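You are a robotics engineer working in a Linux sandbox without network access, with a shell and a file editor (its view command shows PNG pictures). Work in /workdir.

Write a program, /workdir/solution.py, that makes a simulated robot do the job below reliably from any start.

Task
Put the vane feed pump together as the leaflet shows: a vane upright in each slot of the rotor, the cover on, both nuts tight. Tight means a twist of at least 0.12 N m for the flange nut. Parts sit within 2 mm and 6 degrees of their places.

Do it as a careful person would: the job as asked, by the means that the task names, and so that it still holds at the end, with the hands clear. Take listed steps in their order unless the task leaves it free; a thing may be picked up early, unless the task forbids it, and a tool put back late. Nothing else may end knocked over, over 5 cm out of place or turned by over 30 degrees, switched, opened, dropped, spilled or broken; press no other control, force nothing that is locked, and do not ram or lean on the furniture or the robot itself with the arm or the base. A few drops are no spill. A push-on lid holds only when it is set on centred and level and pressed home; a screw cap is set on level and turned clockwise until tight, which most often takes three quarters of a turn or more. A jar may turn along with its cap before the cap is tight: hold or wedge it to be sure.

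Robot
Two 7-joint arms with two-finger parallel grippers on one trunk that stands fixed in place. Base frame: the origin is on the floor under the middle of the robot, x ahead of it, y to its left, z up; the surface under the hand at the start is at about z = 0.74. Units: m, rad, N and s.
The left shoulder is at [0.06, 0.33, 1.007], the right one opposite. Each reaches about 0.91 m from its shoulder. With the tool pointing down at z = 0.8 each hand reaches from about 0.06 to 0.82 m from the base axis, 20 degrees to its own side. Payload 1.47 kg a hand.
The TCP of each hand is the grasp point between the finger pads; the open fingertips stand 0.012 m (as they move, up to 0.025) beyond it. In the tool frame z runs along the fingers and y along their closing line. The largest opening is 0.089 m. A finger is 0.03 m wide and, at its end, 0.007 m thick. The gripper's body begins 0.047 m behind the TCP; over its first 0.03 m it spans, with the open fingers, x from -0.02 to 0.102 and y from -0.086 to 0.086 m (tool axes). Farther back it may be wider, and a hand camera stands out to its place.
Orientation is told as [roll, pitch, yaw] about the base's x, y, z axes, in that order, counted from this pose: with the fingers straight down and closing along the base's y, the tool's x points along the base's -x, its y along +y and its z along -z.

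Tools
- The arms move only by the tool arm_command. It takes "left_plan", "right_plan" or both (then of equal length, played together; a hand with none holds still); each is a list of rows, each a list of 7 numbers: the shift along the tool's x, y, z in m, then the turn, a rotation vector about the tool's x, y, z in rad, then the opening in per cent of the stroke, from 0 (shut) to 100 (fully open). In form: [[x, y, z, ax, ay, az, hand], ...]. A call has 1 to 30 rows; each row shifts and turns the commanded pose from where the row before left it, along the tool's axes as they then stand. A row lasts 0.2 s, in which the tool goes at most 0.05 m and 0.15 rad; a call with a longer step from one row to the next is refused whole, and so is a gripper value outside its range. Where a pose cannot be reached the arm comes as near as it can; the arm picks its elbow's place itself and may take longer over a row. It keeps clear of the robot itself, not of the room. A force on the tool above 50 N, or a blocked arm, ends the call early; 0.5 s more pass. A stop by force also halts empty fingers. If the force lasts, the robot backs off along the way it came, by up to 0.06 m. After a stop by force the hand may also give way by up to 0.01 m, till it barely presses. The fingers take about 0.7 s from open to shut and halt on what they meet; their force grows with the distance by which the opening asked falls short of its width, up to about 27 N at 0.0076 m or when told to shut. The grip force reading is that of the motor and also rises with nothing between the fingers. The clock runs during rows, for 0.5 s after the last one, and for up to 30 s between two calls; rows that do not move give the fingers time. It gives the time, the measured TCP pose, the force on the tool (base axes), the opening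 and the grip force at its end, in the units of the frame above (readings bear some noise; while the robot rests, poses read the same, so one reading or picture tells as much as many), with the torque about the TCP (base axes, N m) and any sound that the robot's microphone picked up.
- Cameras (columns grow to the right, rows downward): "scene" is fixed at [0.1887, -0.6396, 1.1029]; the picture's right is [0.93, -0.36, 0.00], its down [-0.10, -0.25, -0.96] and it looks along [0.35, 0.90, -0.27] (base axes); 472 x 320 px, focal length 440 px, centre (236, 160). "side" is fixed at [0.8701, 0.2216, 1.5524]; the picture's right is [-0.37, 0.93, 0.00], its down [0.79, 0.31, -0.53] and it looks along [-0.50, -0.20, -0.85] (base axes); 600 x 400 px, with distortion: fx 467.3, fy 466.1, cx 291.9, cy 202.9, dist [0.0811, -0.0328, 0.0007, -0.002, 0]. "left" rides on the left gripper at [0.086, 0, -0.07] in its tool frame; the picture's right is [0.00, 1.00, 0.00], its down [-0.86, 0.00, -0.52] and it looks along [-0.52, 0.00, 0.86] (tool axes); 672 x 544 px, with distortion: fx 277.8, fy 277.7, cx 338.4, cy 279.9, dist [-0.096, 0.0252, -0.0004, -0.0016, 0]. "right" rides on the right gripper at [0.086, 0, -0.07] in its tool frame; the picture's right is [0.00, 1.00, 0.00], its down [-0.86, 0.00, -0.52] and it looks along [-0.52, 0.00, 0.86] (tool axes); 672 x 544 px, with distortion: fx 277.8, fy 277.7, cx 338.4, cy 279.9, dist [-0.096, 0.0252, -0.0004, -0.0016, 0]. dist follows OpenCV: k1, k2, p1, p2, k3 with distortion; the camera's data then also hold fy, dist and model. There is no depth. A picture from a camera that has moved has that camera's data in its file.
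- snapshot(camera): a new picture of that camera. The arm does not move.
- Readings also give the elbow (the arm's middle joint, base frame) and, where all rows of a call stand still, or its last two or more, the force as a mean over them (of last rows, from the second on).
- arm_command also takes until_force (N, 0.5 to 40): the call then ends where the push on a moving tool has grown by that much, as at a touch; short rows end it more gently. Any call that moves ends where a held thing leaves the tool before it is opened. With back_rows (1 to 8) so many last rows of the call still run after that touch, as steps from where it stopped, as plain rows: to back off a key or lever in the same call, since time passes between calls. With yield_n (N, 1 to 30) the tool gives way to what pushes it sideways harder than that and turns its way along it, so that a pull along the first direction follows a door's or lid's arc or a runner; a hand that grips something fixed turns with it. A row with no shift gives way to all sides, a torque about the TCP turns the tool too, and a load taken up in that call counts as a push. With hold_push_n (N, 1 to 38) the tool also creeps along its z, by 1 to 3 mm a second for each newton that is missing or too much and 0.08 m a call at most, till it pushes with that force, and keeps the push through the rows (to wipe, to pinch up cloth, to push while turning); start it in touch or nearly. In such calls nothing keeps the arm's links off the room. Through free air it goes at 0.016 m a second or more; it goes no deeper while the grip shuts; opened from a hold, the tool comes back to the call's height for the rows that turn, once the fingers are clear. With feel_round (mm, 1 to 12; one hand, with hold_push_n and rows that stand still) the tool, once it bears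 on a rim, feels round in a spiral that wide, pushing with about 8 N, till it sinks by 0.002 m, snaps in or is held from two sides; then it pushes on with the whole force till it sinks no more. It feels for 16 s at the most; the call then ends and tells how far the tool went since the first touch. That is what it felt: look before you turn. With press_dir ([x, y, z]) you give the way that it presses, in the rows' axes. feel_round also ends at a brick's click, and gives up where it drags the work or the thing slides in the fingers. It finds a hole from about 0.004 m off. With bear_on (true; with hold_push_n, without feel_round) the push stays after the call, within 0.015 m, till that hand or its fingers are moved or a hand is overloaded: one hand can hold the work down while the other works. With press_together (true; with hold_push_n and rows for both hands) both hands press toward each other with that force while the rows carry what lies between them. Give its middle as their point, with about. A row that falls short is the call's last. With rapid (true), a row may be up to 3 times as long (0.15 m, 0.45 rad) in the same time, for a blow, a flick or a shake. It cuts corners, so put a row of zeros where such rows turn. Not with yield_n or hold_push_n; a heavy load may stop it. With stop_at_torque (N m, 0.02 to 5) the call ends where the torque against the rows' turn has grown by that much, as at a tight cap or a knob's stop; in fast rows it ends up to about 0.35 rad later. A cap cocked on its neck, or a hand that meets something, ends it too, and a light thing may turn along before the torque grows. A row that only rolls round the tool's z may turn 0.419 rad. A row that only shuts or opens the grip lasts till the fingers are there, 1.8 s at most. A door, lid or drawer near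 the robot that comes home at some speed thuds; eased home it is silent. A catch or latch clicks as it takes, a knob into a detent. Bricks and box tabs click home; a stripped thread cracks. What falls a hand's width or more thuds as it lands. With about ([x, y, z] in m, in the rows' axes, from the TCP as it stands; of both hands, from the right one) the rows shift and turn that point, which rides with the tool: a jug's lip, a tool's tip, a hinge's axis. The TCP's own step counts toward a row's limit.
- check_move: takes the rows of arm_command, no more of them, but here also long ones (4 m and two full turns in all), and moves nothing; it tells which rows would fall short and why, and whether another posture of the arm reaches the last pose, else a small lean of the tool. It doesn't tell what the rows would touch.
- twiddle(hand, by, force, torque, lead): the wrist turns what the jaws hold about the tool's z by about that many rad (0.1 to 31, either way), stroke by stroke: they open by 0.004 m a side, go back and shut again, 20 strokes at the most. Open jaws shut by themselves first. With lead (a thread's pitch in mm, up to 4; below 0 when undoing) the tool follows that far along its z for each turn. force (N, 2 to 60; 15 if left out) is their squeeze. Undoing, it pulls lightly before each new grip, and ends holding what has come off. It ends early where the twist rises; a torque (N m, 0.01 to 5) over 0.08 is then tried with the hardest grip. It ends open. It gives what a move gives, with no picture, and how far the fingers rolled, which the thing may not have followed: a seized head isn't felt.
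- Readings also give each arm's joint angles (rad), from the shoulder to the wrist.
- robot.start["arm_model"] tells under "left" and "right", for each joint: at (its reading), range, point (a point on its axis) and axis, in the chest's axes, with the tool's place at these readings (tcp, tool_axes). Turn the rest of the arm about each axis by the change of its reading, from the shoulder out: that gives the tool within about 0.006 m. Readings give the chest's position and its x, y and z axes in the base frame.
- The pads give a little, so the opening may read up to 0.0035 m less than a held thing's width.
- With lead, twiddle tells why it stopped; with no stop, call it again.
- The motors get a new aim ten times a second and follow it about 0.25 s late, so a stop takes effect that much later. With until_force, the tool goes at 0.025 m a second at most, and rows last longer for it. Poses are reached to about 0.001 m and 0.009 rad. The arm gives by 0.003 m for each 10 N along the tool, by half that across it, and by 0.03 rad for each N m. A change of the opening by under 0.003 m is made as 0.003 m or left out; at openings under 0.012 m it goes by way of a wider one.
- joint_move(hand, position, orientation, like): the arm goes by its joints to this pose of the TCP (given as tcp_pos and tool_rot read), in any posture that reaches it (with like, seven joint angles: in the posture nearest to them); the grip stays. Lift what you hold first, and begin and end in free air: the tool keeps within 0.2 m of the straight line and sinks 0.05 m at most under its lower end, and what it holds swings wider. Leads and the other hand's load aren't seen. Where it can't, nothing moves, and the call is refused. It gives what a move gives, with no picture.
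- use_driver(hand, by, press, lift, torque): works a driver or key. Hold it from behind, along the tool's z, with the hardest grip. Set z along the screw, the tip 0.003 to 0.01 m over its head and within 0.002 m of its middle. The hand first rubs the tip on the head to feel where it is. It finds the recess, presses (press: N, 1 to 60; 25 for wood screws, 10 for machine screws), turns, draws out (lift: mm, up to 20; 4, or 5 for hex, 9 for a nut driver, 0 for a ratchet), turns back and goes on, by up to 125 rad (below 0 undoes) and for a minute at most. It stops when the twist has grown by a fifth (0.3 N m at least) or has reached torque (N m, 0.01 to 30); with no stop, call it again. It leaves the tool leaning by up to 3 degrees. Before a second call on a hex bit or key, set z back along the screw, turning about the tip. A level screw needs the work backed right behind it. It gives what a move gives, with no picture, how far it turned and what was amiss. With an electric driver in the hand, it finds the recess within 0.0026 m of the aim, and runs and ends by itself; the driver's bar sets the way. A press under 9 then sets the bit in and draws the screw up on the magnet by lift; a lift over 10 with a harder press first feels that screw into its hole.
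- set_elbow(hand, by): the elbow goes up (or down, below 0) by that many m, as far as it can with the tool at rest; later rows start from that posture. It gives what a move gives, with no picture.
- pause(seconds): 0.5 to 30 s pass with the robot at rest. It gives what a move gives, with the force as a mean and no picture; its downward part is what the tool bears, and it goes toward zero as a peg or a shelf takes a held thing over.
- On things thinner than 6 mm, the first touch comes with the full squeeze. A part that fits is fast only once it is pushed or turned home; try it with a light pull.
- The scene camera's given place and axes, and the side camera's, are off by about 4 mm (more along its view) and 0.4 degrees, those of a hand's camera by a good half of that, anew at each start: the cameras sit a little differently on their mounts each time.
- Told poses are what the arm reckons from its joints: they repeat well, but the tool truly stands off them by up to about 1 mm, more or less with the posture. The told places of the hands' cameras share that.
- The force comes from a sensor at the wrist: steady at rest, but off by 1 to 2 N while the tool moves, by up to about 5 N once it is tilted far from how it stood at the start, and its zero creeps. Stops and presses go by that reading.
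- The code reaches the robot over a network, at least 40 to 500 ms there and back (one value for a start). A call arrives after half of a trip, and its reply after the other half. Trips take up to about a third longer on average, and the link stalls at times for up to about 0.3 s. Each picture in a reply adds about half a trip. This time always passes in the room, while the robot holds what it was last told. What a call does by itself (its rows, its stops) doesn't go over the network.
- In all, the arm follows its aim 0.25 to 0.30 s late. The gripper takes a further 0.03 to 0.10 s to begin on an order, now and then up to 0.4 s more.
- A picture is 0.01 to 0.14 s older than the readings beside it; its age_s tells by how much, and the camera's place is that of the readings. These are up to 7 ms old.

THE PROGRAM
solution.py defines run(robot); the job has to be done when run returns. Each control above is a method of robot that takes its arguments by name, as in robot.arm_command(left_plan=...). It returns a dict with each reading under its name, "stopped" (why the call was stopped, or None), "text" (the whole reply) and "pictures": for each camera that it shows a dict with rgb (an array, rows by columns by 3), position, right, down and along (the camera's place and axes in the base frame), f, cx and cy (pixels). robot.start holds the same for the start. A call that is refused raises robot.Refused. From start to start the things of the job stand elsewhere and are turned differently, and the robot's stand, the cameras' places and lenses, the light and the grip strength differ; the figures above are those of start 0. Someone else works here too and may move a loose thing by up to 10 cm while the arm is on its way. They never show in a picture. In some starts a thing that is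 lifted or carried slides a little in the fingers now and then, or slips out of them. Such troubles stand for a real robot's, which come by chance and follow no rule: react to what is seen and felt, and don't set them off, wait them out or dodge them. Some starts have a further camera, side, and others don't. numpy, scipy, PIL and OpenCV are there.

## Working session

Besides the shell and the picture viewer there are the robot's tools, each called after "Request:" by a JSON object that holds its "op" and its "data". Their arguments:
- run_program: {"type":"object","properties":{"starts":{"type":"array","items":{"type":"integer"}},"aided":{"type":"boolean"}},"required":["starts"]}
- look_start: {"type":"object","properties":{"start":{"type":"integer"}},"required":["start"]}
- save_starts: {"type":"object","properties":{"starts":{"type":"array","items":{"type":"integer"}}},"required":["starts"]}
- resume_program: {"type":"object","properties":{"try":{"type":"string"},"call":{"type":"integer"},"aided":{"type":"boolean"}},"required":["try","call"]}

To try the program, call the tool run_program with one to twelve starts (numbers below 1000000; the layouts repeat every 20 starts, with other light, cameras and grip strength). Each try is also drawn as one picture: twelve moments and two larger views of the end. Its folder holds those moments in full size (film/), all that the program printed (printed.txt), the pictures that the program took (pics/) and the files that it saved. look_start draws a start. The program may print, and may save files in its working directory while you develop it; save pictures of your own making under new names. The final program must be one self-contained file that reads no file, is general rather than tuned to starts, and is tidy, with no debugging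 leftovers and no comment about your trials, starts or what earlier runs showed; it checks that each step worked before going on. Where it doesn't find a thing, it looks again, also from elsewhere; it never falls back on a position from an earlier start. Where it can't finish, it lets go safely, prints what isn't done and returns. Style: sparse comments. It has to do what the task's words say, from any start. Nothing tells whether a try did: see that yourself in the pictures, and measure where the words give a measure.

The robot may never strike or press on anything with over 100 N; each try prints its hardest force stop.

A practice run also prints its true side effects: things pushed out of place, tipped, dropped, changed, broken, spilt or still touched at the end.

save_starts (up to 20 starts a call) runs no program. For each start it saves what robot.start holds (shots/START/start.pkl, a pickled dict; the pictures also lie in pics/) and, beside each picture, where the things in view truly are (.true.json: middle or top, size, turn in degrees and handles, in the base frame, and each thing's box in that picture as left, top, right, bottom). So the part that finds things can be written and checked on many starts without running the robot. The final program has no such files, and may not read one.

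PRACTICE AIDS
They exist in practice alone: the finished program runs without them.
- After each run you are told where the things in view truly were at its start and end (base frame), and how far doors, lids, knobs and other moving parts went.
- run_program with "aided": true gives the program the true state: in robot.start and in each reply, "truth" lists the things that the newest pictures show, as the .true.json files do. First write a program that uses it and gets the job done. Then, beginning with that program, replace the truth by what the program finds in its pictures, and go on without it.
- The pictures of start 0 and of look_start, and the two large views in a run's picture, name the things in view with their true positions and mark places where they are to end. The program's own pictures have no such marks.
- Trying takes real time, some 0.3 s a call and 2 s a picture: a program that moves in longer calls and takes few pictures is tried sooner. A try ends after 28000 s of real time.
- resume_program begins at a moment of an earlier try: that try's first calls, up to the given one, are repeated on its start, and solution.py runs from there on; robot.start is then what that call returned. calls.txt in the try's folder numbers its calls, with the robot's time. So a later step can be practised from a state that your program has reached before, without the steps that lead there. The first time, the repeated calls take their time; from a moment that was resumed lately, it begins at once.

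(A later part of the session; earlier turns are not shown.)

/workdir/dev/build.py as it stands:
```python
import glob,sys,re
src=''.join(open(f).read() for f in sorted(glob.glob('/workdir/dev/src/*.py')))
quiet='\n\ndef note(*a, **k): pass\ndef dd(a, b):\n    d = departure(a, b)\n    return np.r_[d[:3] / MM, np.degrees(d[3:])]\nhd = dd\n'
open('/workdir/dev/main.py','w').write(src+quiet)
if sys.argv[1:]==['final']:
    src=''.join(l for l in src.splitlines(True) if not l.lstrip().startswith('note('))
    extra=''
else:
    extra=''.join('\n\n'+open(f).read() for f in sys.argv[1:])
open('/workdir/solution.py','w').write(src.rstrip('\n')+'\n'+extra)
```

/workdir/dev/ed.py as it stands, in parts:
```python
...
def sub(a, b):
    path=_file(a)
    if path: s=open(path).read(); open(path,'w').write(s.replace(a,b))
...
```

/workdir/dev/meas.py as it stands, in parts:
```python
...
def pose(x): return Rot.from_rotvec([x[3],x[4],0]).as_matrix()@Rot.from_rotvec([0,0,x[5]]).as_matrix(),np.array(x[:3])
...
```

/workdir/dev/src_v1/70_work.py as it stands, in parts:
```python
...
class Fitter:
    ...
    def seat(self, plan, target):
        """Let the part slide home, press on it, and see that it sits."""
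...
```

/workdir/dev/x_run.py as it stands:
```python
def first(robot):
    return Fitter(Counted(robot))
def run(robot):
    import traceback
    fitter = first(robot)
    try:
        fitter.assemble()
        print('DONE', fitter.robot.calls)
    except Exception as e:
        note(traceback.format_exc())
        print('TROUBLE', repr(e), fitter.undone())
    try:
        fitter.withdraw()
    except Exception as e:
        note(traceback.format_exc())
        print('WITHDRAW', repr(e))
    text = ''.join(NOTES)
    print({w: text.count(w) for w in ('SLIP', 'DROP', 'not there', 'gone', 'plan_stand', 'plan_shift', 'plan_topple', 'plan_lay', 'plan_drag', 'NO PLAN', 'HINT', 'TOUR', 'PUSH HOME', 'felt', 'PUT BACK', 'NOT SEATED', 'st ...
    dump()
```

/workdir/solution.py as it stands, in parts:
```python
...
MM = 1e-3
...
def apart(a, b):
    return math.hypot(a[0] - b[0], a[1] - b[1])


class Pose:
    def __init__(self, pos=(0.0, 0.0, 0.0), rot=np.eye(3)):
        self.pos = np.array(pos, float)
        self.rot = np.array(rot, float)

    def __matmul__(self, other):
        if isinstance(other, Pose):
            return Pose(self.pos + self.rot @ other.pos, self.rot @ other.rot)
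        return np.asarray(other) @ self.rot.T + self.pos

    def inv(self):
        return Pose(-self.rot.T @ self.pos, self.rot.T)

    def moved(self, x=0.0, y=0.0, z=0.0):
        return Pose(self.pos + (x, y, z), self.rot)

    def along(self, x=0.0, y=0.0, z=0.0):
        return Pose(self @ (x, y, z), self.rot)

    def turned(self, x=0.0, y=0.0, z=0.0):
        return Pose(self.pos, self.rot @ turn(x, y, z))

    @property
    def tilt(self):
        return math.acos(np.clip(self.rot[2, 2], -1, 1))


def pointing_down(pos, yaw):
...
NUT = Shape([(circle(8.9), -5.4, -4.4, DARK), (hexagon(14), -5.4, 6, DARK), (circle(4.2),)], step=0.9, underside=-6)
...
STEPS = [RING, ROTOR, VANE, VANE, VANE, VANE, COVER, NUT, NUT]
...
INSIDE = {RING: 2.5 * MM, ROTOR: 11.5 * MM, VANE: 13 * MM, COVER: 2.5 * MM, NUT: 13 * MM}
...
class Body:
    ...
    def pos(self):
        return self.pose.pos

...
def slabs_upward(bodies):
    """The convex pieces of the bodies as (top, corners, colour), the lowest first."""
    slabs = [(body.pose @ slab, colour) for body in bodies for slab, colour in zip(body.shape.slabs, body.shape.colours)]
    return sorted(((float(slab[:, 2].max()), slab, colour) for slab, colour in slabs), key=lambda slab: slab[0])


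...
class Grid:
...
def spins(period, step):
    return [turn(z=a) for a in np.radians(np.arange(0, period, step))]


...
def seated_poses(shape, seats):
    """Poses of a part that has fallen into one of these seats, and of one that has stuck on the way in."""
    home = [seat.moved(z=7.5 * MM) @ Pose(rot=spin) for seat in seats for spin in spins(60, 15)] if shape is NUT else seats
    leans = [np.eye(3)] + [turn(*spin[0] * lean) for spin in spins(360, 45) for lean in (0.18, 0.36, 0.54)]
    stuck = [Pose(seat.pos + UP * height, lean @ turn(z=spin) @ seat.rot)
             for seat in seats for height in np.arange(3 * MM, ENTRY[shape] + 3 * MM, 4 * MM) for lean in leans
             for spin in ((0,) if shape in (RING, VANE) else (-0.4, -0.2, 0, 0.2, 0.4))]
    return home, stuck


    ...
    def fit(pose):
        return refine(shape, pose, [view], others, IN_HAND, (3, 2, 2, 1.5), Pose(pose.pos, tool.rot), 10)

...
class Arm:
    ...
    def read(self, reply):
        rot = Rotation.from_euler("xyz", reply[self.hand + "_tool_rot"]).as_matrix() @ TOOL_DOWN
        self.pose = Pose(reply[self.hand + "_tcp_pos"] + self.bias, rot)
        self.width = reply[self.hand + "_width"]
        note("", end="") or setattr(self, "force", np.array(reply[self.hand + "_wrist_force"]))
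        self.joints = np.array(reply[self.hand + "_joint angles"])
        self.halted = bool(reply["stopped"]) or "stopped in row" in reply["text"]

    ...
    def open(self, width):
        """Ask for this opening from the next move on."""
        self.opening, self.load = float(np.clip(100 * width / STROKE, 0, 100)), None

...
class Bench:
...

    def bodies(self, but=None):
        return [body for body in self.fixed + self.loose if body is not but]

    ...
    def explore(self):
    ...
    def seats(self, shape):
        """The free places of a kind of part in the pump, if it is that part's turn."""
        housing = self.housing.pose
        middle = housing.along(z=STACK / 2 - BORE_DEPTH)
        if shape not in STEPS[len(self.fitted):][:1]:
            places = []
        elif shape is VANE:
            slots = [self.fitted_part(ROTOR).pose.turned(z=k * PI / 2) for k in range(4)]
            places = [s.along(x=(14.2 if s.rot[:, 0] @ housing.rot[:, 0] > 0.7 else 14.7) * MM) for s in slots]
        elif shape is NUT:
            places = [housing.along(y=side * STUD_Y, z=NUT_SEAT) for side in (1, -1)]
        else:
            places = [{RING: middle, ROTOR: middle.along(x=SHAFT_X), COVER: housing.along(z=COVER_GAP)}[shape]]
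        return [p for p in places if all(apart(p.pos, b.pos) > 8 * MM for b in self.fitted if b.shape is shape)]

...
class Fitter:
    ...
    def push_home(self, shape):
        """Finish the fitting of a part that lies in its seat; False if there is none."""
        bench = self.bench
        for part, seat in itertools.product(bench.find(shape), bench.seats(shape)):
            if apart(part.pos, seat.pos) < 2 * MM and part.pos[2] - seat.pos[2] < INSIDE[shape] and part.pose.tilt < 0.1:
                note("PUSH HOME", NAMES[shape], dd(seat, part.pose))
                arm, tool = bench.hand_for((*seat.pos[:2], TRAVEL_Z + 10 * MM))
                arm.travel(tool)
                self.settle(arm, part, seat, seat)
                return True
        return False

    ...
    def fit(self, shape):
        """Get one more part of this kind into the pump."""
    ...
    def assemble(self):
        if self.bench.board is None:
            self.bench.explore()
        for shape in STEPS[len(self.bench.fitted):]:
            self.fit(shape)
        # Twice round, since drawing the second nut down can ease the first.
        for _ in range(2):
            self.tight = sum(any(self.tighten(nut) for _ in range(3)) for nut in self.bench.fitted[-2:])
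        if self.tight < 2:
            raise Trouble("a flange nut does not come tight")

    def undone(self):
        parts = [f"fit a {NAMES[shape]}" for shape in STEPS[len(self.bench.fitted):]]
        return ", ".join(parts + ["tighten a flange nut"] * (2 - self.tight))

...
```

```bash
cd /workdir/dev; cp -r src src_v4; cat ed.py; cat > e1.py <<'E'
from ed import *
sub('''    slabs = [(body.pose @ slab, colour) for body in bodies for slab, colour in zip(body.shape.slabs, body.shape.colours)]
''','''    slabs = [(b.pose @ slab, colour) for b in bodies for slab, colour in zip(b.shape.slabs, b.shape.colours)]
''')
sub('''    home = [seat.moved(z=7.5 * MM) @ Pose(rot=spin) for seat in seats for spin in spins(60, 15)] if shape is NUT else seats
''','''    on_thread = [seat.moved(z=7.5 * MM) @ Pose(rot=spin) for seat in seats for spin in spins(60, 15)]
''')
sub('''    return home, stuck
''','''    return on_thread if shape is NUT else seats, stuck
''')
sub('''            if apart(part.pos, seat.pos) < 2 * MM and part.pos[2] - seat.pos[2] < INSIDE[shape] and part.pose.tilt < 0.1:
''','''            sunk = part.pos[2] - seat.pos[2] < INSIDE[shape]
            if sunk and apart(part.pos, seat.pos) < 2 * MM and part.pose.tilt < 0.1:
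''')
sub('''        if self.bench.board is None:
            self.bench.explore()
        for shape in STEPS[len(self.bench.fitted):]:
            self.fit(shape)
''','''        while self.bench.to_fit:
            self.fit(self.bench.to_fit[0])
''')
sub('''for shape in STEPS[len(self.bench.fitted):]]''','''for shape in self.bench.to_fit]''')
sub('''        if shape not in STEPS[len(self.fitted):][:1]:''','''        if shape not in self.to_fit[:1]:''')
sub('''    def bodies(self, but=None):''','''    @property
    def to_fit(self):
        return STEPS[len(self.fitted):]

    def bodies(self, but=None):''')
sub('''    try:
        fitter.assemble()
''','''    try:
        fitter.bench.explore()
        fitter.assemble()
''')
E
python3 e1.py; sed -i 's/^        fitter.assemble()/        if fitter.bench.board is None: fitter.bench.explore()\n        fitter.assemble()/' x_run.py; python3 build.py final; awk 'length>120{print FILENAME": "FNR": "length}' ../solution.py; python3 -m pyflakes ../solution.py 2>&1 | head; python3 - <<'E'
import ast,re,collections
s=open('/workdir/solution.py').read(); t=ast.parse(s)
names=collections.Counter(re.findall(r'[A-Za-z_][A-Za-z_0-9]*',s))
for n in ast.walk(t):
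    c=[]
    if isinstance(n,(ast.FunctionDef,ast.ClassDef)): c=[n.name]
    elif isinstance(n,ast.Name) and isinstance(n.ctx,ast.Store): c=[n.id]
    elif isinstance(n,ast.Attribute) and isinstance(n.ctx,ast.Store): c=[n.attr]
    elif isinstance(n,ast.arg): c=[n.arg]
    elif isinstance(n,ast.Import): c=[a.name for a in n.names]
    for x in c:
        if names[x]<2: print('once',x,n.lineno)
loads={n.attr for n in ast.walk(t) if isinstance(n,ast.Attribute) and isinstance(n.ctx,ast.Load)}
print({n.attr for n in ast.walk(t) if isinstance(n,ast.Attribute) and isinstance(n.ctx,ast.Store)}-loads)
for f in ast.walk(t):
    if isinstance(f,ast.FunctionDef):
        st={n.id for n in ast.walk(f) if isinstance(n,ast.Name) and isinstance(n.ctx,ast.Store)}|{a.arg for a in f.args.args}
        ld={n.id for n in ast.walk(f) if isinstance(n,ast.Name) and isinstance(n.ctx,ast.Load)}
        if st-ld-{'_','self'}: print(f.name,st-ld-{'_','self'})
print(len(s.splitlines()))
E
```

```text
import glob
def _file(a):
    hits=[f for f in sorted(glob.glob('/workdir/dev/src/*.py')) if a in open(f).read()]
    if len(hits)!=1 or open(hits[0]).read().count(a)!=1:
        print('EDIT FAILED',len(hits),repr(a[:90])); return None
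    return hits[0]
def sub(a, b):
    path=_file(a)
    if path: s=open(path).read(); open(path,'w').write(s.replace(a,b))
def between(a, b, new):
    path=_file(a)
    if path:
        s=open(path).read(); i=s.index(a)
        if b and b not in s[i+1:]: return print('EDIT FAILED end',repr(b))
        j=s.index(b,i+1) if b else len(s)
        open(path,'w').write(s[:i]+new+s[j:])
python3.13: No module named pyflakes
once numpy 11
once __matmul__ 68
set()
1846
```

```bash
cd /workdir/dev; python3 build.py x_log.py x_run.py
```

```text
(no output)
```

Request:
{"op": "run_program", "data": {"starts": [40,41,43,45,46,48,49,51,52,56]}}

```text
start 40: the program ran to its end; ended at 1038 s after 350 calls; force stops 0; side effects: none; picture: runs/028_start40/film.png
truly, at the start (base frame, m): liner ring middle [0.601, 0.211, 0.761], turned -92.0 degrees; slotted rotor middle [0.405, 0.177, 0.761], turned 170.0 degrees; bronze vane middle [0.453, 0.137, 0.761], turned 174.0 degrees; bronze vane middle [0.638, -0.04, 0.749], turned 155.0 degrees; bronze vane middle [0.629, 0.09, 0.749], turned 136.0 degrees; bronze vane middle [0.47, -0.088, 0.761], turned -66.0 degrees; feed pump cover middle [0.57, -0.065, 0.77], turned -90.0 degrees; flange nut middle [0.64, 0.155, 0.748], turned 91.0 degrees; flange nut middle [0.473, 0.233, 0.758], turned 35.0 degrees; folded grey t-shirt middle [0.524, 0.451, 0.769], turned -89.0 degrees; folded grey t-shirt middle [0.541, 0.456, 0.749], turned -91.0 degrees; brown carton left wall middle [0.51, -0.245, 0.748], turned to 2.0 degrees (shut 90.0, open 0.0); brown carton left bottom flap middle [0.425, -0.245, 0.748], turned to 0.0 degrees (shut 90.0, open 0.0); feed pump housing middle [0.545, 0.075, 0.795], turned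 -90.0 degrees; brown carton left top flap middle [0.595, -0.245, 0.748], turned to 0.0 degrees (shut 90.0, open 0.0); brown carton middle [0.51, -0.275, 0.742], turned -90.0 degrees
truly, at the end (base frame, m): liner ring middle [0.544, 0.075, 0.811], turned -123.0 degrees; slotted rotor middle [0.547, 0.075, 0.811], turned 90.0 degrees; bronze vane middle [0.547, 0.061, 0.811], turned -88.0 degrees; bronze vane middle [0.547, 0.089, 0.811], turned 90.0 degrees; bronze vane middle [0.561, 0.075, 0.811], turned 0.0 degrees; bronze vane middle [0.533, 0.075, 0.811], turned 1.0 degrees; feed pump cover middle [0.544, 0.075, 0.83], turned -91.0 degrees; flange nut middle [0.544, 0.032, 0.828], turned 104.0 degrees; flange nut middle [0.545, 0.118, 0.828], turned -55.0 degrees; brown carton back bottom flap middle [0.421, -0.425, 0.751], turned to 0.0 degrees (shut 90.0, open 0.0); brown carton front bottom flap middle [0.421, -0.275, 0.742], turned to 0.0 degrees (shut 90.0, open 0.0); brown carton left bottom flap middle [0.425, -0.245, 0.748], turned to 0.0 degrees (shut 90.0, open 0.0); folded grey t-shirt middle [0.524, 0.451, 0.769], turned -89.0 degrees; brown carton back wall middle [0.51, -0.425, 0.751], turned to 178.0 degrees (shut 90.0, open 0.0); brown carton middle [0.51, -0.275, 0.742], turned -90.0 degrees; brown carton left wall middle [0.51, -0.245, 0.748], turned to 2.0 degrees (shut 90.0, open 0.0)
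truly, parts that move: brown carton left wall turns from 90 (shut) to 0 (open) degrees: 2 at the start, 2 to 2 on the way, 2 at the end; brown carton left bottom flap turns from 90 (shut) to 0 (open) degrees: 0 at the start, 0 to 0 on the way, 0 at the end; brown carton left top flap turns from 90 (shut) to 0 (open) degrees: 0 at the start, 0 to 0 on the way, 0 at the end; brown carton front bottom flap turns from 90 (shut) to 0 (open) degrees: 0 at the start, 0 to 0 on the way, 0 at the end; brown carton front top flap turns from 90 (shut) to 0 (open) degrees: 0 at the start, 0 to 0 on the way, 0 at the end; brown carton back bottom flap turns from 90 (shut) to 0 (open) degrees: 0 at the start, 0 to 0 on the way, 0 at the end; brown carton back wall turns from 90 (shut) to 0 (open) degrees: 178 at the start, 178 to 178 on the way, 178 at the end
DONE 349
{'plan_stand': 1, 'plan_shift': 1, 'straighten': 1}

start 41: the program ran to its end; ended at 947 s after 351 calls; force stops 0; side effects: none; picture: runs/028_start41/film.png
truly, at the start (base frame, m): liner ring middle [0.531, 0.116, 0.761], turned -77.0 degrees; slotted rotor middle [0.36, -0.137, 0.761], turned 63.0 degrees; bronze vane middle [0.47, 0.127, 0.761], turned 161.0 degrees; bronze vane middle [0.448, -0.159, 0.761], turned -136.0 degrees; bronze vane middle [0.393, -0.006, 0.761], turned 29.0 degrees; bronze vane middle [0.544, -0.124, 0.761], turned -77.0 degrees; feed pump cover middle [0.531, -0.21, 0.77], turned 22.0 degrees; flange nut middle [0.46, 0.077, 0.758], turned 162.0 degrees; flange nut middle [0.589, 0.023, 0.748], turned -95.0 degrees; folded grey t-shirt middle [0.473, 0.351, 0.769], turned -89.0 degrees; folded grey t-shirt middle [0.491, 0.356, 0.749], turned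 -91.0 degrees; feed pump housing middle [0.495, -0.025, 0.795], turned -90.0 degrees; short job board middle [0.46, -0.025, 0.746], turned -90.0 degrees; brown carton left bottom flap middle [0.375, -0.345, 0.748], turned to 0.0 degrees (shut 90.0, open 0.0); brown carton left wall middle [0.46, -0.345, 0.748], turned to 2.0 degrees (shut 90.0, open 0.0); brown carton front bottom flap middle [0.371, -0.375, 0.742], turned to 0.0 degrees (shut 90.0, open 0.0)
truly, at the end (base frame, m): liner ring middle [0.496, -0.025, 0.811], turned -67.0 degrees; slotted rotor middle [0.497, -0.025, 0.811], turned 91.0 degrees; bronze vane middle [0.484, -0.025, 0.811], turned -180.0 degrees; bronze vane middle [0.498, -0.038, 0.811], turned -90.0 degrees; bronze vane middle [0.512, -0.024, 0.811], turned -179.0 degrees; bronze vane middle [0.497, -0.01, 0.811], turned -90.0 degrees; feed pump cover middle [0.495, -0.025, 0.83], turned 89.0 degrees; flange nut middle [0.495, 0.018, 0.828], turned 68.0 degrees; flange nut middle [0.495, -0.068, 0.828], turned -67.0 degrees; brown carton left bottom flap middle [0.375, -0.345, 0.748], turned to 0.0 degrees (shut 90.0, open 0.0); brown carton front bottom flap middle [0.371, -0.375, 0.742], turned to 0.0 degrees (shut 90.0, open 0.0); folded grey t-shirt middle [0.473, 0.351, 0.769], turned -89.0 degrees; brown carton left wall middle [0.46, -0.345, 0.748], turned to 2.0 degrees (shut 90.0, open 0.0); brown carton middle [0.46, -0.375, 0.742], turned -90.0 degrees; folded grey t-shirt middle [0.491, 0.356, 0.749], turned -91.0 degrees; brown carton back bottom flap middle [0.371, -0.525, 0.751], turned to 0.0 degrees (shut 90.0, open 0.0)
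truly, parts that move: brown carton left bottom flap turns from 90 (shut) to 0 (open) degrees: 0 at the start, 0 to 0 on the way, 0 at the end; brown carton left wall turns from 90 (shut) to 0 (open) degrees: 2 at the start, 2 to 2 on the way, 2 at the end; brown carton front bottom flap turns from 90 (shut) to 0 (open) degrees: 0 at the start, 0 to 0 on the way, 0 at the end; brown carton left top flap turns from 90 (shut) to 0 (open) degrees: 0 at the start, 0 to 0 on the way, 0 at the end; brown carton front top flap turns from 90 (shut) to 0 (open) degrees: 0 at the start, 0 to 0 on the way, 0 at the end; brown carton back bottom flap turns from 90 (shut) to 0 (open) degrees: 0 at the start, 0 to 0 on the way, 0 at the end
DONE 350
{'SLIP': 1, 'plan_stand': 1, 'plan_shift': 1, 'straighten': 1}

start 43: the program ran to its end; ended at 864 s after 315 calls; force stops 0; side effects: none; picture: runs/028_start43/film.png
truly, at the start (base frame, m): liner ring middle [0.34, 0.014, 0.758], turned 92.0 degrees; slotted rotor middle [0.391, -0.053, 0.761], turned -32.0 degrees; bronze vane middle [0.396, 0.019, 0.761], turned -73.0 degrees; bronze vane middle [0.338, -0.262, 0.749], turned -43.0 degrees; bronze vane middle [0.383, 0.111, 0.761], turned -6.0 degrees; bronze vane middle [0.527, 0.069, 0.761], turned 157.0 degrees; feed pump cover middle [0.565, -0.234, 0.77], turned -5.0 degrees; flange nut middle [0.462, 0.043, 0.758], turned 35.0 degrees; flange nut middle [0.333, 0.077, 0.746], turned 167.0 degrees; folded grey t-shirt middle [0.473, 0.301, 0.769], turned -89.0 degrees; feed pump housing middle [0.495, -0.075, 0.795], turned -90.0 degrees; folded grey t-shirt middle [0.491, 0.306, 0.749], turned -91.0 degrees; short job board middle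 [0.46, -0.075, 0.746], turned -90.0 degrees; brown carton left bottom flap middle [0.375, -0.395, 0.748], turned to 0.0 degrees (shut 90.0, open 0.0); brown carton left wall middle [0.46, -0.395, 0.748], turned to 2.0 degrees (shut 90.0, open 0.0); brown carton front bottom flap middle [0.371, -0.425, 0.742], turned to 0.0 degrees (shut 90.0, open 0.0)
truly, at the end (base frame, m): liner ring middle [0.495, -0.075, 0.811], turned 92.0 degrees; slotted rotor middle [0.498, -0.075, 0.811], turned -90.0 degrees; bronze vane middle [0.498, -0.09, 0.811], turned -88.0 degrees; bronze vane middle [0.497, -0.061, 0.811], turned -89.0 degrees; bronze vane middle [0.483, -0.075, 0.811], turned 1.0 degrees; bronze vane middle [0.511, -0.075, 0.811], turned -179.0 degrees; feed pump cover middle [0.494, -0.075, 0.83], turned 89.0 degrees; flange nut middle [0.495, -0.032, 0.828], turned -51.0 degrees; flange nut middle [0.495, -0.118, 0.828], turned 123.0 degrees; brown carton left bottom flap middle [0.375, -0.395, 0.748], turned to 0.0 degrees (shut 90.0, open 0.0); brown carton front bottom flap middle [0.371, -0.425, 0.742], turned to 0.0 degrees (shut 90.0, open 0.0); folded grey t-shirt middle [0.473, 0.301, 0.769], turned -89.0 degrees; brown carton left wall middle [0.46, -0.395, 0.748], turned to 2.0 degrees (shut 90.0, open 0.0); folded grey t-shirt middle [0.491, 0.306, 0.749], turned -91.0 degrees; brown carton middle [0.46, -0.425, 0.742], turned -90.0 degrees; brown carton back bottom flap middle [0.371, -0.575, 0.751], turned to 0.0 degrees (shut 90.0, open 0.0)
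truly, parts that move: brown carton left bottom flap turns from 90 (shut) to 0 (open) degrees: 0 at the start, 0 to 0 on the way, 0 at the end; brown carton left wall turns from 90 (shut) to 0 (open) degrees: 2 at the start, 2 to 2 on the way, 2 at the end; brown carton front bottom flap turns from 90 (shut) to 0 (open) degrees: 0 at the start, 0 to 0 on the way, 0 at the end; brown carton left top flap turns from 90 (shut) to 0 (open) degrees: 0 at the start, 0 to 0 on the way, 0 at the end; brown carton front top flap turns from 90 (shut) to 0 (open) degrees: 0 at the start, 0 to 0 on the way, 0 at the end; brown carton back bottom flap turns from 90 (shut) to 0 (open) degrees: 0 at the start, 0 to 0 on the way, 0 at the end
DONE 314
{'straighten': 2, 'TRAVEL': 2}

start 45: the program ran to its end; ended at 960 s after 325 calls; force stops 0; side effects: none; picture: runs/028_start45/film.png
truly, at the start (base frame, m): liner ring middle [0.519, 0.071, 0.761], turned 83.0 degrees; slotted rotor middle [0.546, -0.208, 0.761], turned 107.0 degrees; bronze vane middle [0.442, 0.007, 0.761], turned -106.0 degrees; bronze vane middle [0.42, -0.133, 0.761], turned -17.0 degrees; bronze vane middle [0.401, -0.28, 0.761], turned -23.0 degrees; bronze vane middle [0.386, -0.1, 0.749], turned 19.0 degrees; feed pump cover middle [0.634, -0.26, 0.767], turned -77.0 degrees; flange nut middle [0.402, -0.204, 0.758], turned 42.0 degrees; flange nut middle [0.464, -0.175, 0.758], turned -76.0 degrees; feed pump housing middle [0.545, -0.075, 0.795], turned -90.0 degrees; short job board middle [0.51, -0.075, 0.746], turned -90.0 degrees; folded grey t-shirt middle [0.523, 0.301, 0.769], turned -89.0 degrees; folded grey t-shirt middle [0.541, 0.306, 0.749], turned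 -91.0 degrees; brown carton left bottom flap middle [0.425, -0.395, 0.748], turned to 0.0 degrees (shut 90.0, open 0.0); brown carton front bottom flap middle [0.421, -0.425, 0.742], turned to 0.0 degrees (shut 90.0, open 0.0); brown carton left wall middle [0.51, -0.395, 0.748], turned to 2.0 degrees (shut 90.0, open 0.0)
truly, at the end (base frame, m): liner ring middle [0.545, -0.074, 0.811], turned 67.0 degrees; slotted rotor middle [0.547, -0.075, 0.811], turned 177.0 degrees; bronze vane middle [0.533, -0.074, 0.811], turned 179.0 degrees; bronze vane middle [0.548, -0.061, 0.811], turned -93.0 degrees; bronze vane middle [0.562, -0.075, 0.811], turned -1.0 degrees; bronze vane middle [0.547, -0.089, 0.811], turned -92.0 degrees; feed pump cover middle [0.546, -0.075, 0.83], turned -90.0 degrees; flange nut middle [0.545, -0.032, 0.828], turned 94.0 degrees; flange nut middle [0.545, -0.118, 0.828], turned 179.0 degrees; brown carton left bottom flap middle [0.425, -0.395, 0.748], turned to 0.0 degrees (shut 90.0, open 0.0); brown carton front bottom flap middle [0.421, -0.425, 0.742], turned to 0.0 degrees (shut 90.0, open 0.0); folded grey t-shirt middle [0.523, 0.301, 0.769], turned -89.0 degrees; brown carton left wall middle [0.51, -0.395, 0.748], turned to 2.0 degrees (shut 90.0, open 0.0); folded grey t-shirt middle [0.541, 0.306, 0.749], turned -91.0 degrees; brown carton middle [0.51, -0.425, 0.742], turned -90.0 degrees; brown carton back bottom flap middle [0.421, -0.575, 0.751], turned to 0.0 degrees (shut 90.0, open 0.0)
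truly, parts that move: brown carton left bottom flap turns from 90 (shut) to 0 (open) degrees: 0 at the start, 0 to 0 on the way, 0 at the end; brown carton front bottom flap turns from 90 (shut) to 0 (open) degrees: 0 at the start, 0 to 0 on the way, 0 at the end; brown carton left wall turns from 90 (shut) to 0 (open) degrees: 2 at the start, 2 to 2 on the way, 2 at the end; brown carton left top flap turns from 90 (shut) to 0 (open) degrees: 0 at the start, 0 to 0 on the way, 0 at the end; brown carton front top flap turns from 90 (shut) to 0 (open) degrees: 0 at the start, 0 to 0 on the way, 0 at the end; brown carton back bottom flap turns from 90 (shut) to 0 (open) degrees: 0 at the start, 0 to 0 on the way, 0 at the end
DONE 324
{'SLIP': 1, 'straighten': 1}

start 46: the program ran to its end; ended at 1043 s after 355 calls; force stops 0; side effects: none; picture: runs/028_start46/film.png
truly, at the start (base frame, m): liner ring middle [0.479, 0.147, 0.761], turned -154.0 degrees; slotted rotor middle [0.432, 0.04, 0.755], turned -125.0 degrees; bronze vane middle [0.641, -0.154, 0.749], turned -143.0 degrees; bronze vane middle [0.487, -0.012, 0.761], turned 73.0 degrees; bronze vane middle [0.688, -0.015, 0.749], turned 101.0 degrees; bronze vane middle [0.666, -0.046, 0.761], turned -91.0 degrees; feed pump cover middle [0.447, -0.131, 0.767], turned -5.0 degrees; flange nut middle [0.517, 0.07, 0.758], turned 77.0 degrees; flange nut middle [0.541, 0.252, 0.758], turned -162.0 degrees; brown carton left bottom flap middle [0.475, -0.245, 0.748], turned to 0.0 degrees (shut 90.0, open 0.0); brown carton front bottom flap middle [0.471, -0.275, 0.742], turned to 0.0 degrees (shut 90.0, open 0.0); brown carton left wall middle [0.56, -0.245, 0.748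], turned to 2.0 degrees (shut 90.0, open 0.0); brown carton middle [0.56, -0.275, 0.742], turned -90.0 degrees; brown carton left top flap middle [0.645, -0.245, 0.748], turned to 0.0 degrees (shut 90.0, open 0.0); feed pump housing middle [0.595, 0.075, 0.795], turned -90.0 degrees; short job board middle [0.56, 0.075, 0.746], turned -90.0 degrees
truly, at the end (base frame, m): liner ring middle [0.595, 0.075, 0.811], turned -174.0 degrees; slotted rotor middle [0.597, 0.075, 0.811], turned 1.0 degrees; bronze vane middle [0.597, 0.09, 0.811], turned -89.0 degrees; bronze vane middle [0.597, 0.061, 0.811], turned 90.0 degrees; bronze vane middle [0.612, 0.076, 0.811], turned 0.0 degrees; bronze vane middle [0.583, 0.075, 0.811], turned -179.0 degrees; feed pump cover middle [0.595, 0.075, 0.83], turned 89.0 degrees; flange nut middle [0.595, 0.032, 0.828], turned -134.0 degrees; flange nut middle [0.595, 0.118, 0.828], turned 96.0 degrees; brown carton back bottom flap middle [0.471, -0.425, 0.751], turned to 0.0 degrees (shut 90.0, open 0.0); brown carton front bottom flap middle [0.471, -0.275, 0.742], turned to 0.0 degrees (shut 90.0, open 0.0); brown carton left bottom flap middle [0.475, -0.245, 0.748], turned to 0.0 degrees (shut 90.0, open 0.0); folded grey t-shirt middle [0.573, 0.451, 0.769], turned -89.0 degrees; brown carton back wall middle [0.56, -0.425, 0.751], turned to 178.0 degrees (shut 90.0, open 0.0); brown carton middle [0.56, -0.275, 0.742], turned -90.0 degrees; brown carton left wall middle [0.56, -0.245, 0.748], turned to 2.0 degrees (shut 90.0, open 0.0)
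truly, parts that move: brown carton left bottom flap turns from 90 (shut) to 0 (open) degrees: 0 at the start, 0 to 0 on the way, 0 at the end; brown carton front bottom flap turns from 90 (shut) to 0 (open) degrees: 0 at the start, 0 to 0 on the way, 0 at the end; brown carton left wall turns from 90 (shut) to 0 (open) degrees: 2 at the start, 2 to 2 on the way, 2 at the end; brown carton left top flap turns from 90 (shut) to 0 (open) degrees: 0 at the start, 0 to 0 on the way, 0 at the end; brown carton back bottom flap turns from 90 (shut) to 0 (open) degrees: 0 at the start, 0 to 0 on the way, 0 at the end; brown carton back wall turns from 90 (shut) to 0 (open) degrees: 178 at the start, 178 to 178 on the way, 178 at the end; brown carton front top flap turns from 90 (shut) to 0 (open) degrees: 0 at the start, 0 to 0 on the way, 0 at the end
DONE 354
{'SLIP': 3, 'not there': 1, 'plan_stand': 1, 'PUSH HOME': 1, 'straighten': 1}

start 48: the program ran to its end; ended at 884 s after 313 calls; force stops 0; side effects: none; picture: runs/028_start48/film.png
truly, at the start (base frame, m): liner ring middle [0.652, 0.115, 0.761], turned -26.0 degrees; slotted rotor middle [0.546, 0.088, 0.761], turned 153.0 degrees; bronze vane middle [0.551, -0.172, 0.761], turned -142.0 degrees; bronze vane middle [0.492, -0.03, 0.761], turned -128.0 degrees; bronze vane middle [0.47, 0.129, 0.761], turned 40.0 degrees; bronze vane middle [0.559, -0.14, 0.761], turned 17.0 degrees; feed pump cover middle [0.671, -0.215, 0.768], turned 99.0 degrees; flange nut middle [0.432, 0.051, 0.746], turned 147.0 degrees; flange nut middle [0.51, -0.228, 0.758], turned -41.0 degrees; folded grey t-shirt middle [0.573, 0.351, 0.769], turned -89.0 degrees; feed pump housing middle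 [0.595, -0.025, 0.795], turned -90.0 degrees; folded grey t-shirt middle [0.591, 0.356, 0.749], turned -91.0 degrees; short job board middle [0.56, -0.025, 0.746], turned -90.0 degrees; brown carton left bottom flap middle [0.475, -0.345, 0.748], turned to 0.0 degrees (shut 90.0, open 0.0); brown carton front bottom flap middle [0.471, -0.375, 0.742], turned to 0.0 degrees (shut 90.0, open 0.0); brown carton left wall middle [0.56, -0.345, 0.748], turned to 2.0 degrees (shut 90.0, open 0.0)
truly, at the end (base frame, m): liner ring middle [0.596, -0.025, 0.811], turned -48.0 degrees; slotted rotor middle [0.597, -0.025, 0.811], turned 89.0 degrees; bronze vane middle [0.612, -0.025, 0.811], turned -180.0 degrees; bronze vane middle [0.582, -0.025, 0.811], turned 179.0 degrees; bronze vane middle [0.597, -0.01, 0.811], turned 91.0 degrees; bronze vane middle [0.597, -0.04, 0.811], turned -91.0 degrees; feed pump cover middle [0.595, -0.025, 0.83], turned 89.0 degrees; flange nut middle [0.595, 0.018, 0.828], turned 174.0 degrees; flange nut middle [0.595, -0.068, 0.828], turned -116.0 degrees; brown carton left bottom flap middle [0.475, -0.345, 0.748], turned to 0.0 degrees (shut 90.0, open 0.0); brown carton front bottom flap middle [0.471, -0.375, 0.742], turned to 0.0 degrees (shut 90.0, open 0.0); brown carton back bottom flap middle [0.471, -0.525, 0.751], turned to 0.0 degrees (shut 90.0, open 0.0); folded grey t-shirt middle [0.573, 0.351, 0.769], turned -89.0 degrees; brown carton left wall middle [0.56, -0.345, 0.748], turned to 2.0 degrees (shut 90.0, open 0.0); brown carton middle [0.56, -0.375, 0.742], turned -90.0 degrees; folded grey t-shirt middle [0.591, 0.356, 0.749], turned -91.0 degrees
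truly, parts that move: brown carton left bottom flap turns from 90 (shut) to 0 (open) degrees: 0 at the start, 0 to 0 on the way, 0 at the end; brown carton front bottom flap turns from 90 (shut) to 0 (open) degrees: 0 at the start, 0 to 0 on the way, 0 at the end; brown carton left wall turns from 90 (shut) to 0 (open) degrees: 2 at the start, 2 to 2 on the way, 2 at the end; brown carton left top flap turns from 90 (shut) to 0 (open) degrees: 0 at the start, 0 to 0 on the way, 0 at the end; brown carton front top flap turns from 90 (shut) to 0 (open) degrees: 0 at the start, 0 to 0 on the way, 0 at the end; brown carton back bottom flap turns from 90 (shut) to 0 (open) degrees: 0 at the start, 0 to 0 on the way, 0 at the end
DONE 312
{'straighten': 1}

start 49: the program ran to its end; ended at 979 s after 372 calls; force stops 0; side effects: none; picture: runs/028_start49/film.png
truly, at the start (base frame, m): liner ring middle [0.539, 0.149, 0.761], turned 78.0 degrees; slotted rotor middle [0.375, 0.108, 0.761], turned -31.0 degrees; bronze vane middle [0.394, -0.196, 0.746], turned 81.0 degrees; bronze vane middle [0.59, -0.161, 0.749], turned 79.0 degrees; bronze vane middle [0.418, 0.21, 0.761], turned -166.0 degrees; bronze vane middle [0.336, -0.16, 0.749], turned -43.0 degrees; feed pump cover middle [0.346, -0.016, 0.77], turned -179.0 degrees; flange nut middle [0.456, 0.167, 0.758], turned -4.0 degrees; flange nut middle [0.588, -0.067, 0.746], turned -91.0 degrees; feed pump housing middle [0.495, 0.025, 0.795], turned -90.0 degrees; brown carton left wall middle [0.46, -0.295, 0.748], turned to 2.0 degrees (shut 90.0, open 0.0); brown carton left bottom flap middle [0.375, -0.295, 0.748], turned to 0.0 degrees (shut 90.0, open 0.0); short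 job board middle [0.46, 0.025, 0.746], turned -90.0 degrees; brown carton left top flap middle [0.545, -0.295, 0.748], turned to 0.0 degrees (shut 90.0, open 0.0); brown carton middle [0.46, -0.325, 0.742], turned -90.0 degrees; brown carton front bottom flap middle [0.371, -0.325, 0.742], turned to 0.0 degrees (shut 90.0, open 0.0)
truly, at the end (base frame, m): liner ring middle [0.495, 0.025, 0.811], turned 51.0 degrees; slotted rotor middle [0.498, 0.025, 0.811], turned -90.0 degrees; bronze vane middle [0.498, 0.011, 0.811], turned 92.0 degrees; bronze vane middle [0.512, 0.025, 0.811], turned 178.0 degrees; bronze vane middle [0.482, 0.025, 0.811], turned -180.0 degrees; bronze vane middle [0.498, 0.039, 0.811], turned -90.0 degrees; feed pump cover middle [0.495, 0.025, 0.83], turned 89.0 degrees; flange nut middle [0.495, 0.068, 0.828], turned -85.0 degrees; flange nut middle [0.495, -0.018, 0.828], turned 163.0 degrees; brown carton left bottom flap middle [0.375, -0.295, 0.748], turned to 0.0 degrees (shut 90.0, open 0.0); brown carton front bottom flap middle [0.371, -0.325, 0.742], turned to 0.0 degrees (shut 90.0, open 0.0); folded grey t-shirt middle [0.473, 0.401, 0.769], turned -89.0 degrees; brown carton back bottom flap middle [0.371, -0.475, 0.751], turned to 0.0 degrees (shut 90.0, open 0.0); brown carton left wall middle [0.46, -0.295, 0.748], turned to 2.0 degrees (shut 90.0, open 0.0); brown carton middle [0.46, -0.325, 0.742], turned -90.0 degrees; folded grey t-shirt middle [0.491, 0.406, 0.749], turned -91.0 degrees
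truly, parts that move: brown carton left wall turns from 90 (shut) to 0 (open) degrees: 2 at the start, 2 to 2 on the way, 2 at the end; brown carton left bottom flap turns from 90 (shut) to 0 (open) degrees: 0 at the start, 0 to 0 on the way, 0 at the end; brown carton left top flap turns from 90 (shut) to 0 (open) degrees: 0 at the start, 0 to 0 on the way, 0 at the end; brown carton front bottom flap turns from 90 (shut) to 0 (open) degrees: 0 at the start, 0 to 0 on the way, 0 at the end; brown carton front top flap turns from 90 (shut) to 0 (open) degrees: 0 at the start, 0 to 0 on the way, 0 at the end; brown carton back bottom flap turns from 90 (shut) to 0 (open) degrees: 0 at the start, 0 to 0 on the way, 0 at the end
DONE 371
{'SLIP': 2, 'not there': 1, 'plan_stand': 1, 'plan_shift': 1, 'HINT': 1, 'PUSH HOME': 1, 'straighten': 1}

start 51: the program ran to its end; ended at 965 s after 387 calls; force stops 0; side effects: none; picture: runs/028_start51/film.png
truly, at the start (base frame, m): liner ring middle [0.489, 0.232, 0.761], turned -143.0 degrees; slotted rotor middle [0.405, 0.227, 0.761], turned 100.0 degrees; bronze vane middle [0.288, 0.053, 0.743], turned -91.0 degrees; bronze vane middle [0.281, 0.217, 0.749], turned 164.0 degrees; bronze vane middle [0.52, -0.147, 0.749], turned -159.0 degrees; bronze vane middle [0.359, 0.042, 0.761], turned -87.0 degrees; feed pump cover middle [0.47, -0.065, 0.77], turned -90.0 degrees; flange nut middle [0.4, 0.18, 0.758], turned 120.0 degrees; flange nut middle [0.317, -0.15, 0.746], turned 89.0 degrees; feed pump housing middle [0.445, 0.075, 0.795], turned -90.0 degrees; short job board middle [0.41, 0.075, 0.746], turned -90.0 degrees; brown carton left wall middle [0.41, -0.245, 0.748], turned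 to 2.0 degrees (shut 90.0, open 0.0); brown carton left top flap middle [0.495, -0.245, 0.748], turned to 0.0 degrees (shut 90.0, open 0.0); brown carton middle [0.41, -0.275, 0.742], turned -90.0 degrees; brown carton left bottom flap middle [0.325, -0.245, 0.748], turned to 0.0 degrees (shut 90.0, open 0.0); brown carton front top flap middle [0.499, -0.275, 0.742], turned to 0.0 degrees (shut 90.0, open 0.0)
truly, at the end (base frame, m): liner ring middle [0.445, 0.075, 0.811], turned -174.0 degrees; slotted rotor middle [0.447, 0.075, 0.811], turned 0.0 degrees; bronze vane middle [0.461, 0.075, 0.811], turned 0.0 degrees; bronze vane middle [0.432, 0.075, 0.811], turned 180.0 degrees; bronze vane middle [0.447, 0.09, 0.811], turned -88.0 degrees; bronze vane middle [0.447, 0.06, 0.811], turned -90.0 degrees; feed pump cover middle [0.445, 0.075, 0.83], turned -91.0 degrees; flange nut middle [0.445, 0.118, 0.828], turned 6.0 degrees; flange nut middle [0.445, 0.032, 0.828], turned 57.0 degrees; brown carton back bottom flap middle [0.321, -0.425, 0.751], turned to 0.0 degrees (shut 90.0, open 0.0); folded grey t-shirt middle [0.423, 0.451, 0.769], turned -89.0 degrees; brown carton back wall middle [0.41, -0.425, 0.751], turned to 178.0 degrees (shut 90.0, open 0.0); brown carton front bottom flap middle [0.321, -0.275, 0.742], turned to 0.0 degrees (shut 90.0, open 0.0); brown carton left bottom flap middle [0.325, -0.245, 0.748], turned to 0.0 degrees (shut 90.0, open 0.0); brown carton middle [0.41, -0.275, 0.742], turned -90.0 degrees; folded grey t-shirt middle [0.44, 0.456, 0.749], turned -91.0 degrees
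truly, parts that move: brown carton left wall turns from 90 (shut) to 0 (open) degrees: 2 at the start, 2 to 2 on the way, 2 at the end; brown carton left top flap turns from 90 (shut) to 0 (open) degrees: 0 at the start, 0 to 0 on the way, 0 at the end; brown carton left bottom flap turns from 90 (shut) to 0 (open) degrees: 0 at the start, 0 to 0 on the way, 0 at the end; brown carton front top flap turns from 90 (shut) to 0 (open) degrees: 0 at the start, 0 to 0 on the way, 0 at the end; brown carton front bottom flap turns from 90 (shut) to 0 (open) degrees: 0 at the start, 0 to 0 on the way, 0 at the end; brown carton back bottom flap turns from 90 (shut) to 0 (open) degrees: 0 at the start, 0 to 0 on the way, 0 at the end; brown carton back wall turns from 90 (shut) to 0 (open) degrees: 178 at the start, 178 to 178 on the way, 178 at the end; brown carton back top flap turns from 90 (shut) to 0 (open) degrees: 0 at the start, 0 to 0 on the way, 0 at the end
DONE 386
{'SLIP': 1, 'plan_stand': 2, 'plan_shift': 1, 'straighten': 1}

start 52: the program ran to its end; ended at 1251 s after 618 calls; force stops 0; side effects: none; picture: runs/028_start52/film.png
truly, at the start (base frame, m): liner ring middle [0.586, 0.17, 0.756], turned 25.0 degrees; slotted rotor middle [0.334, 0.107, 0.755], turned -163.0 degrees; bronze vane middle [0.444, 0.191, 0.761], turned 161.0 degrees; bronze vane middle [0.379, 0.094, 0.761], turned -133.0 degrees; bronze vane middle [0.354, -0.076, 0.761], turned -151.0 degrees; bronze vane middle [0.415, -0.205, 0.743], turned -17.0 degrees; feed pump cover middle [0.528, -0.176, 0.77], turned 178.0 degrees; flange nut middle [0.38, 0.182, 0.758], turned -167.0 degrees; flange nut middle [0.409, 0.102, 0.758], turned 72.0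 degrees; brown carton left wall middle [0.46, -0.295, 0.748], turned to 2.0 degrees (shut 90.0, open 0.0); brown carton left bottom flap middle [0.375, -0.295, 0.748], turned to 0.0 degrees (shut 90.0, open 0.0); folded grey t-shirt middle [0.473, 0.401, 0.769], turned -89.0 degrees; brown carton middle [0.46, -0.325, 0.742], turned -90.0 degrees; brown carton left top flap middle [0.545, -0.295, 0.748], turned to 0.0 degrees (shut 90.0, open 0.0); brown carton front bottom flap middle [0.371, -0.325, 0.742], turned to 0.0 degrees (shut 90.0, open 0.0); feed pump housing middle [0.495, 0.025, 0.795], turned -90.0 degrees
truly, at the end (base frame, m): liner ring middle [0.495, 0.025, 0.811], turned -32.0 degrees; slotted rotor middle [0.497, 0.025, 0.811], turned -180.0 degrees; bronze vane middle [0.483, 0.025, 0.811], turned -180.0 degrees; bronze vane middle [0.512, 0.026, 0.811], turned 179.0 degrees; bronze vane middle [0.497, 0.011, 0.811], turned -90.0 degrees; bronze vane middle [0.415, -0.205, 0.743], turned -17.0 degrees; feed pump cover middle [0.42, -0.113, 0.77], turned -179.0 degrees; flange nut middle [0.38, 0.182, 0.758], turned -167.0 degrees; flange nut middle [0.409, 0.102, 0.758], turned 72.0 degrees; brown carton left bottom flap middle [0.375, -0.295, 0.748], turned to 0.0 degrees (shut 90.0, open 0.0); brown carton front bottom flap middle [0.371, -0.325, 0.742], turned to 0.0 degrees (shut 90.0, open 0.0); folded grey t-shirt middle [0.473, 0.401, 0.769], turned -89.0 degrees; brown carton back bottom flap middle [0.371, -0.475, 0.751], turned to 0.0 degrees (shut 90.0, open 0.0); brown carton left wall middle [0.46, -0.295, 0.748], turned to 2.0 degrees (shut 90.0, open 0.0); brown carton middle [0.46, -0.325, 0.742], turned -90.0 degrees; folded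 grey t-shirt middle [0.491, 0.406, 0.749], turned -91.0 degrees
truly, parts that move: brown carton left wall turns from 90 (shut) to 0 (open) degrees: 2 at the start, 2 to 2 on the way, 2 at the end; brown carton left bottom flap turns from 90 (shut) to 0 (open) degrees: 0 at the start, 0 to 0 on the way, 0 at the end; brown carton left top flap turns from 90 (shut) to 0 (open) degrees: 0 at the start, 0 to 0 on the way, 0 at the end; brown carton front bottom flap turns from 90 (shut) to 0 (open) degrees: 0 at the start, 0 to 0 on the way, 0 at the end; brown carton front top flap turns from 90 (shut) to 0 (open) degrees: 0 at the start, 0 to 0 on the way, 0 at the end; brown carton back bottom flap turns from 90 (shut) to 0 (open) degrees: 0 at the start, 0 to 0 on the way, 0 at the end
TROUBLE Trouble('the vane cannot be got into the pump') fit a vane, fit a cover, fit a flange nut, fit a flange nut, tighten a flange nut, tighten a flange nut
{'SLIP': 4, 'plan_shift': 23, 'NO PLAN': 1, 'TOUR': 1, 'straighten': 1}

start 56: the program ran to its end; ended at 975 s after 341 calls; force stops 0; side effects: none; picture: runs/028_start56/film.png
truly, at the start (base frame, m): liner ring middle [0.615, 0.11, 0.761], turned -90.0 degrees; slotted rotor middle [0.691, 0.117, 0.749], turned -102.0 degrees; bronze vane middle [0.555, -0.214, 0.761], turned -171.0 degrees; bronze vane middle [0.696, 0.042, 0.743], turned 71.0 degrees; bronze vane middle [0.521, 0.036, 0.761], turned 108.0 degrees; bronze vane middle [0.456, 0.004, 0.761], turned -111.0 degrees; feed pump cover middle [0.662, -0.197, 0.77], turned -134.0 degrees; flange nut middle [0.432, -0.201, 0.746], turned -10.0 degrees; flange nut middle [0.477, -0.188, 0.758], turned -180.0 degrees; brown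 carton left bottom flap middle [0.475, -0.345, 0.748], turned to 0.0 degrees (shut 90.0, open 0.0); brown carton front bottom flap middle [0.471, -0.375, 0.742], turned to 0.0 degrees (shut 90.0, open 0.0); brown carton left wall middle [0.56, -0.345, 0.748], turned to 2.0 degrees (shut 90.0, open 0.0); feed pump housing middle [0.595, -0.025, 0.795], turned -90.0 degrees; brown carton middle [0.56, -0.375, 0.742], turned -90.0 degrees; short job board middle [0.56, -0.025, 0.746], turned -90.0 degrees; brown carton left top flap middle [0.645, -0.345, 0.748], turned to 0.0 degrees (shut 90.0, open 0.0)
truly, at the end (base frame, m): liner ring middle [0.596, -0.025, 0.811], turned -111.0 degrees; slotted rotor middle [0.597, -0.025, 0.811], turned 180.0 degrees; bronze vane middle [0.612, -0.025, 0.811], turned 180.0 degrees; bronze vane middle [0.597, -0.011, 0.811], turned 90.0 degrees; bronze vane middle [0.598, -0.04, 0.811], turned 90.0 degrees; bronze vane middle [0.583, -0.025, 0.811], turned 0.0 degrees; feed pump cover middle [0.596, -0.025, 0.83], turned -90.0 degrees; flange nut middle [0.595, 0.018, 0.828], turned 28.0 degrees; flange nut middle [0.595, -0.068, 0.828], turned 97.0 degrees; brown carton left bottom flap middle [0.475, -0.345, 0.748], turned to 0.0 degrees (shut 90.0, open 0.0); brown carton front bottom flap middle [0.471, -0.375, 0.742], turned to 0.0 degrees (shut 90.0, open 0.0); brown carton back bottom flap middle [0.471, -0.525, 0.751], turned to 0.0 degrees (shut 90.0, open 0.0); folded grey t-shirt middle [0.573, 0.351, 0.769], turned -89.0 degrees; brown carton left wall middle [0.56, -0.345, 0.748], turned to 2.0 degrees (shut 90.0, open 0.0); brown carton middle [0.56, -0.375, 0.742], turned -90.0 degrees; folded grey t-shirt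 middle [0.591, 0.356, 0.749], turned -91.0 degrees
truly, parts that move: brown carton left bottom flap turns from 90 (shut) to 0 (open) degrees: 0 at the start, 0 to 0 on the way, 0 at the end; brown carton front bottom flap turns from 90 (shut) to 0 (open) degrees: 0 at the start, 0 to 0 on the way, 0 at the end; brown carton left wall turns from 90 (shut) to 0 (open) degrees: 2 at the start, 2 to 2 on the way, 2 at the end; brown carton left top flap turns from 90 (shut) to 0 (open) degrees: 0 at the start, 0 to 0 on the way, 0 at the end; brown carton front top flap turns from 90 (shut) to 0 (open) degrees: 0 at the start, 0 to 0 on the way, 0 at the end; brown carton back bottom flap turns from 90 (shut) to 0 (open) degrees: 0 at the start, 0 to 0 on the way, 0 at the end
DONE 340
{'plan_stand': 1, 'plan_shift': 1, 'straighten': 3}
```

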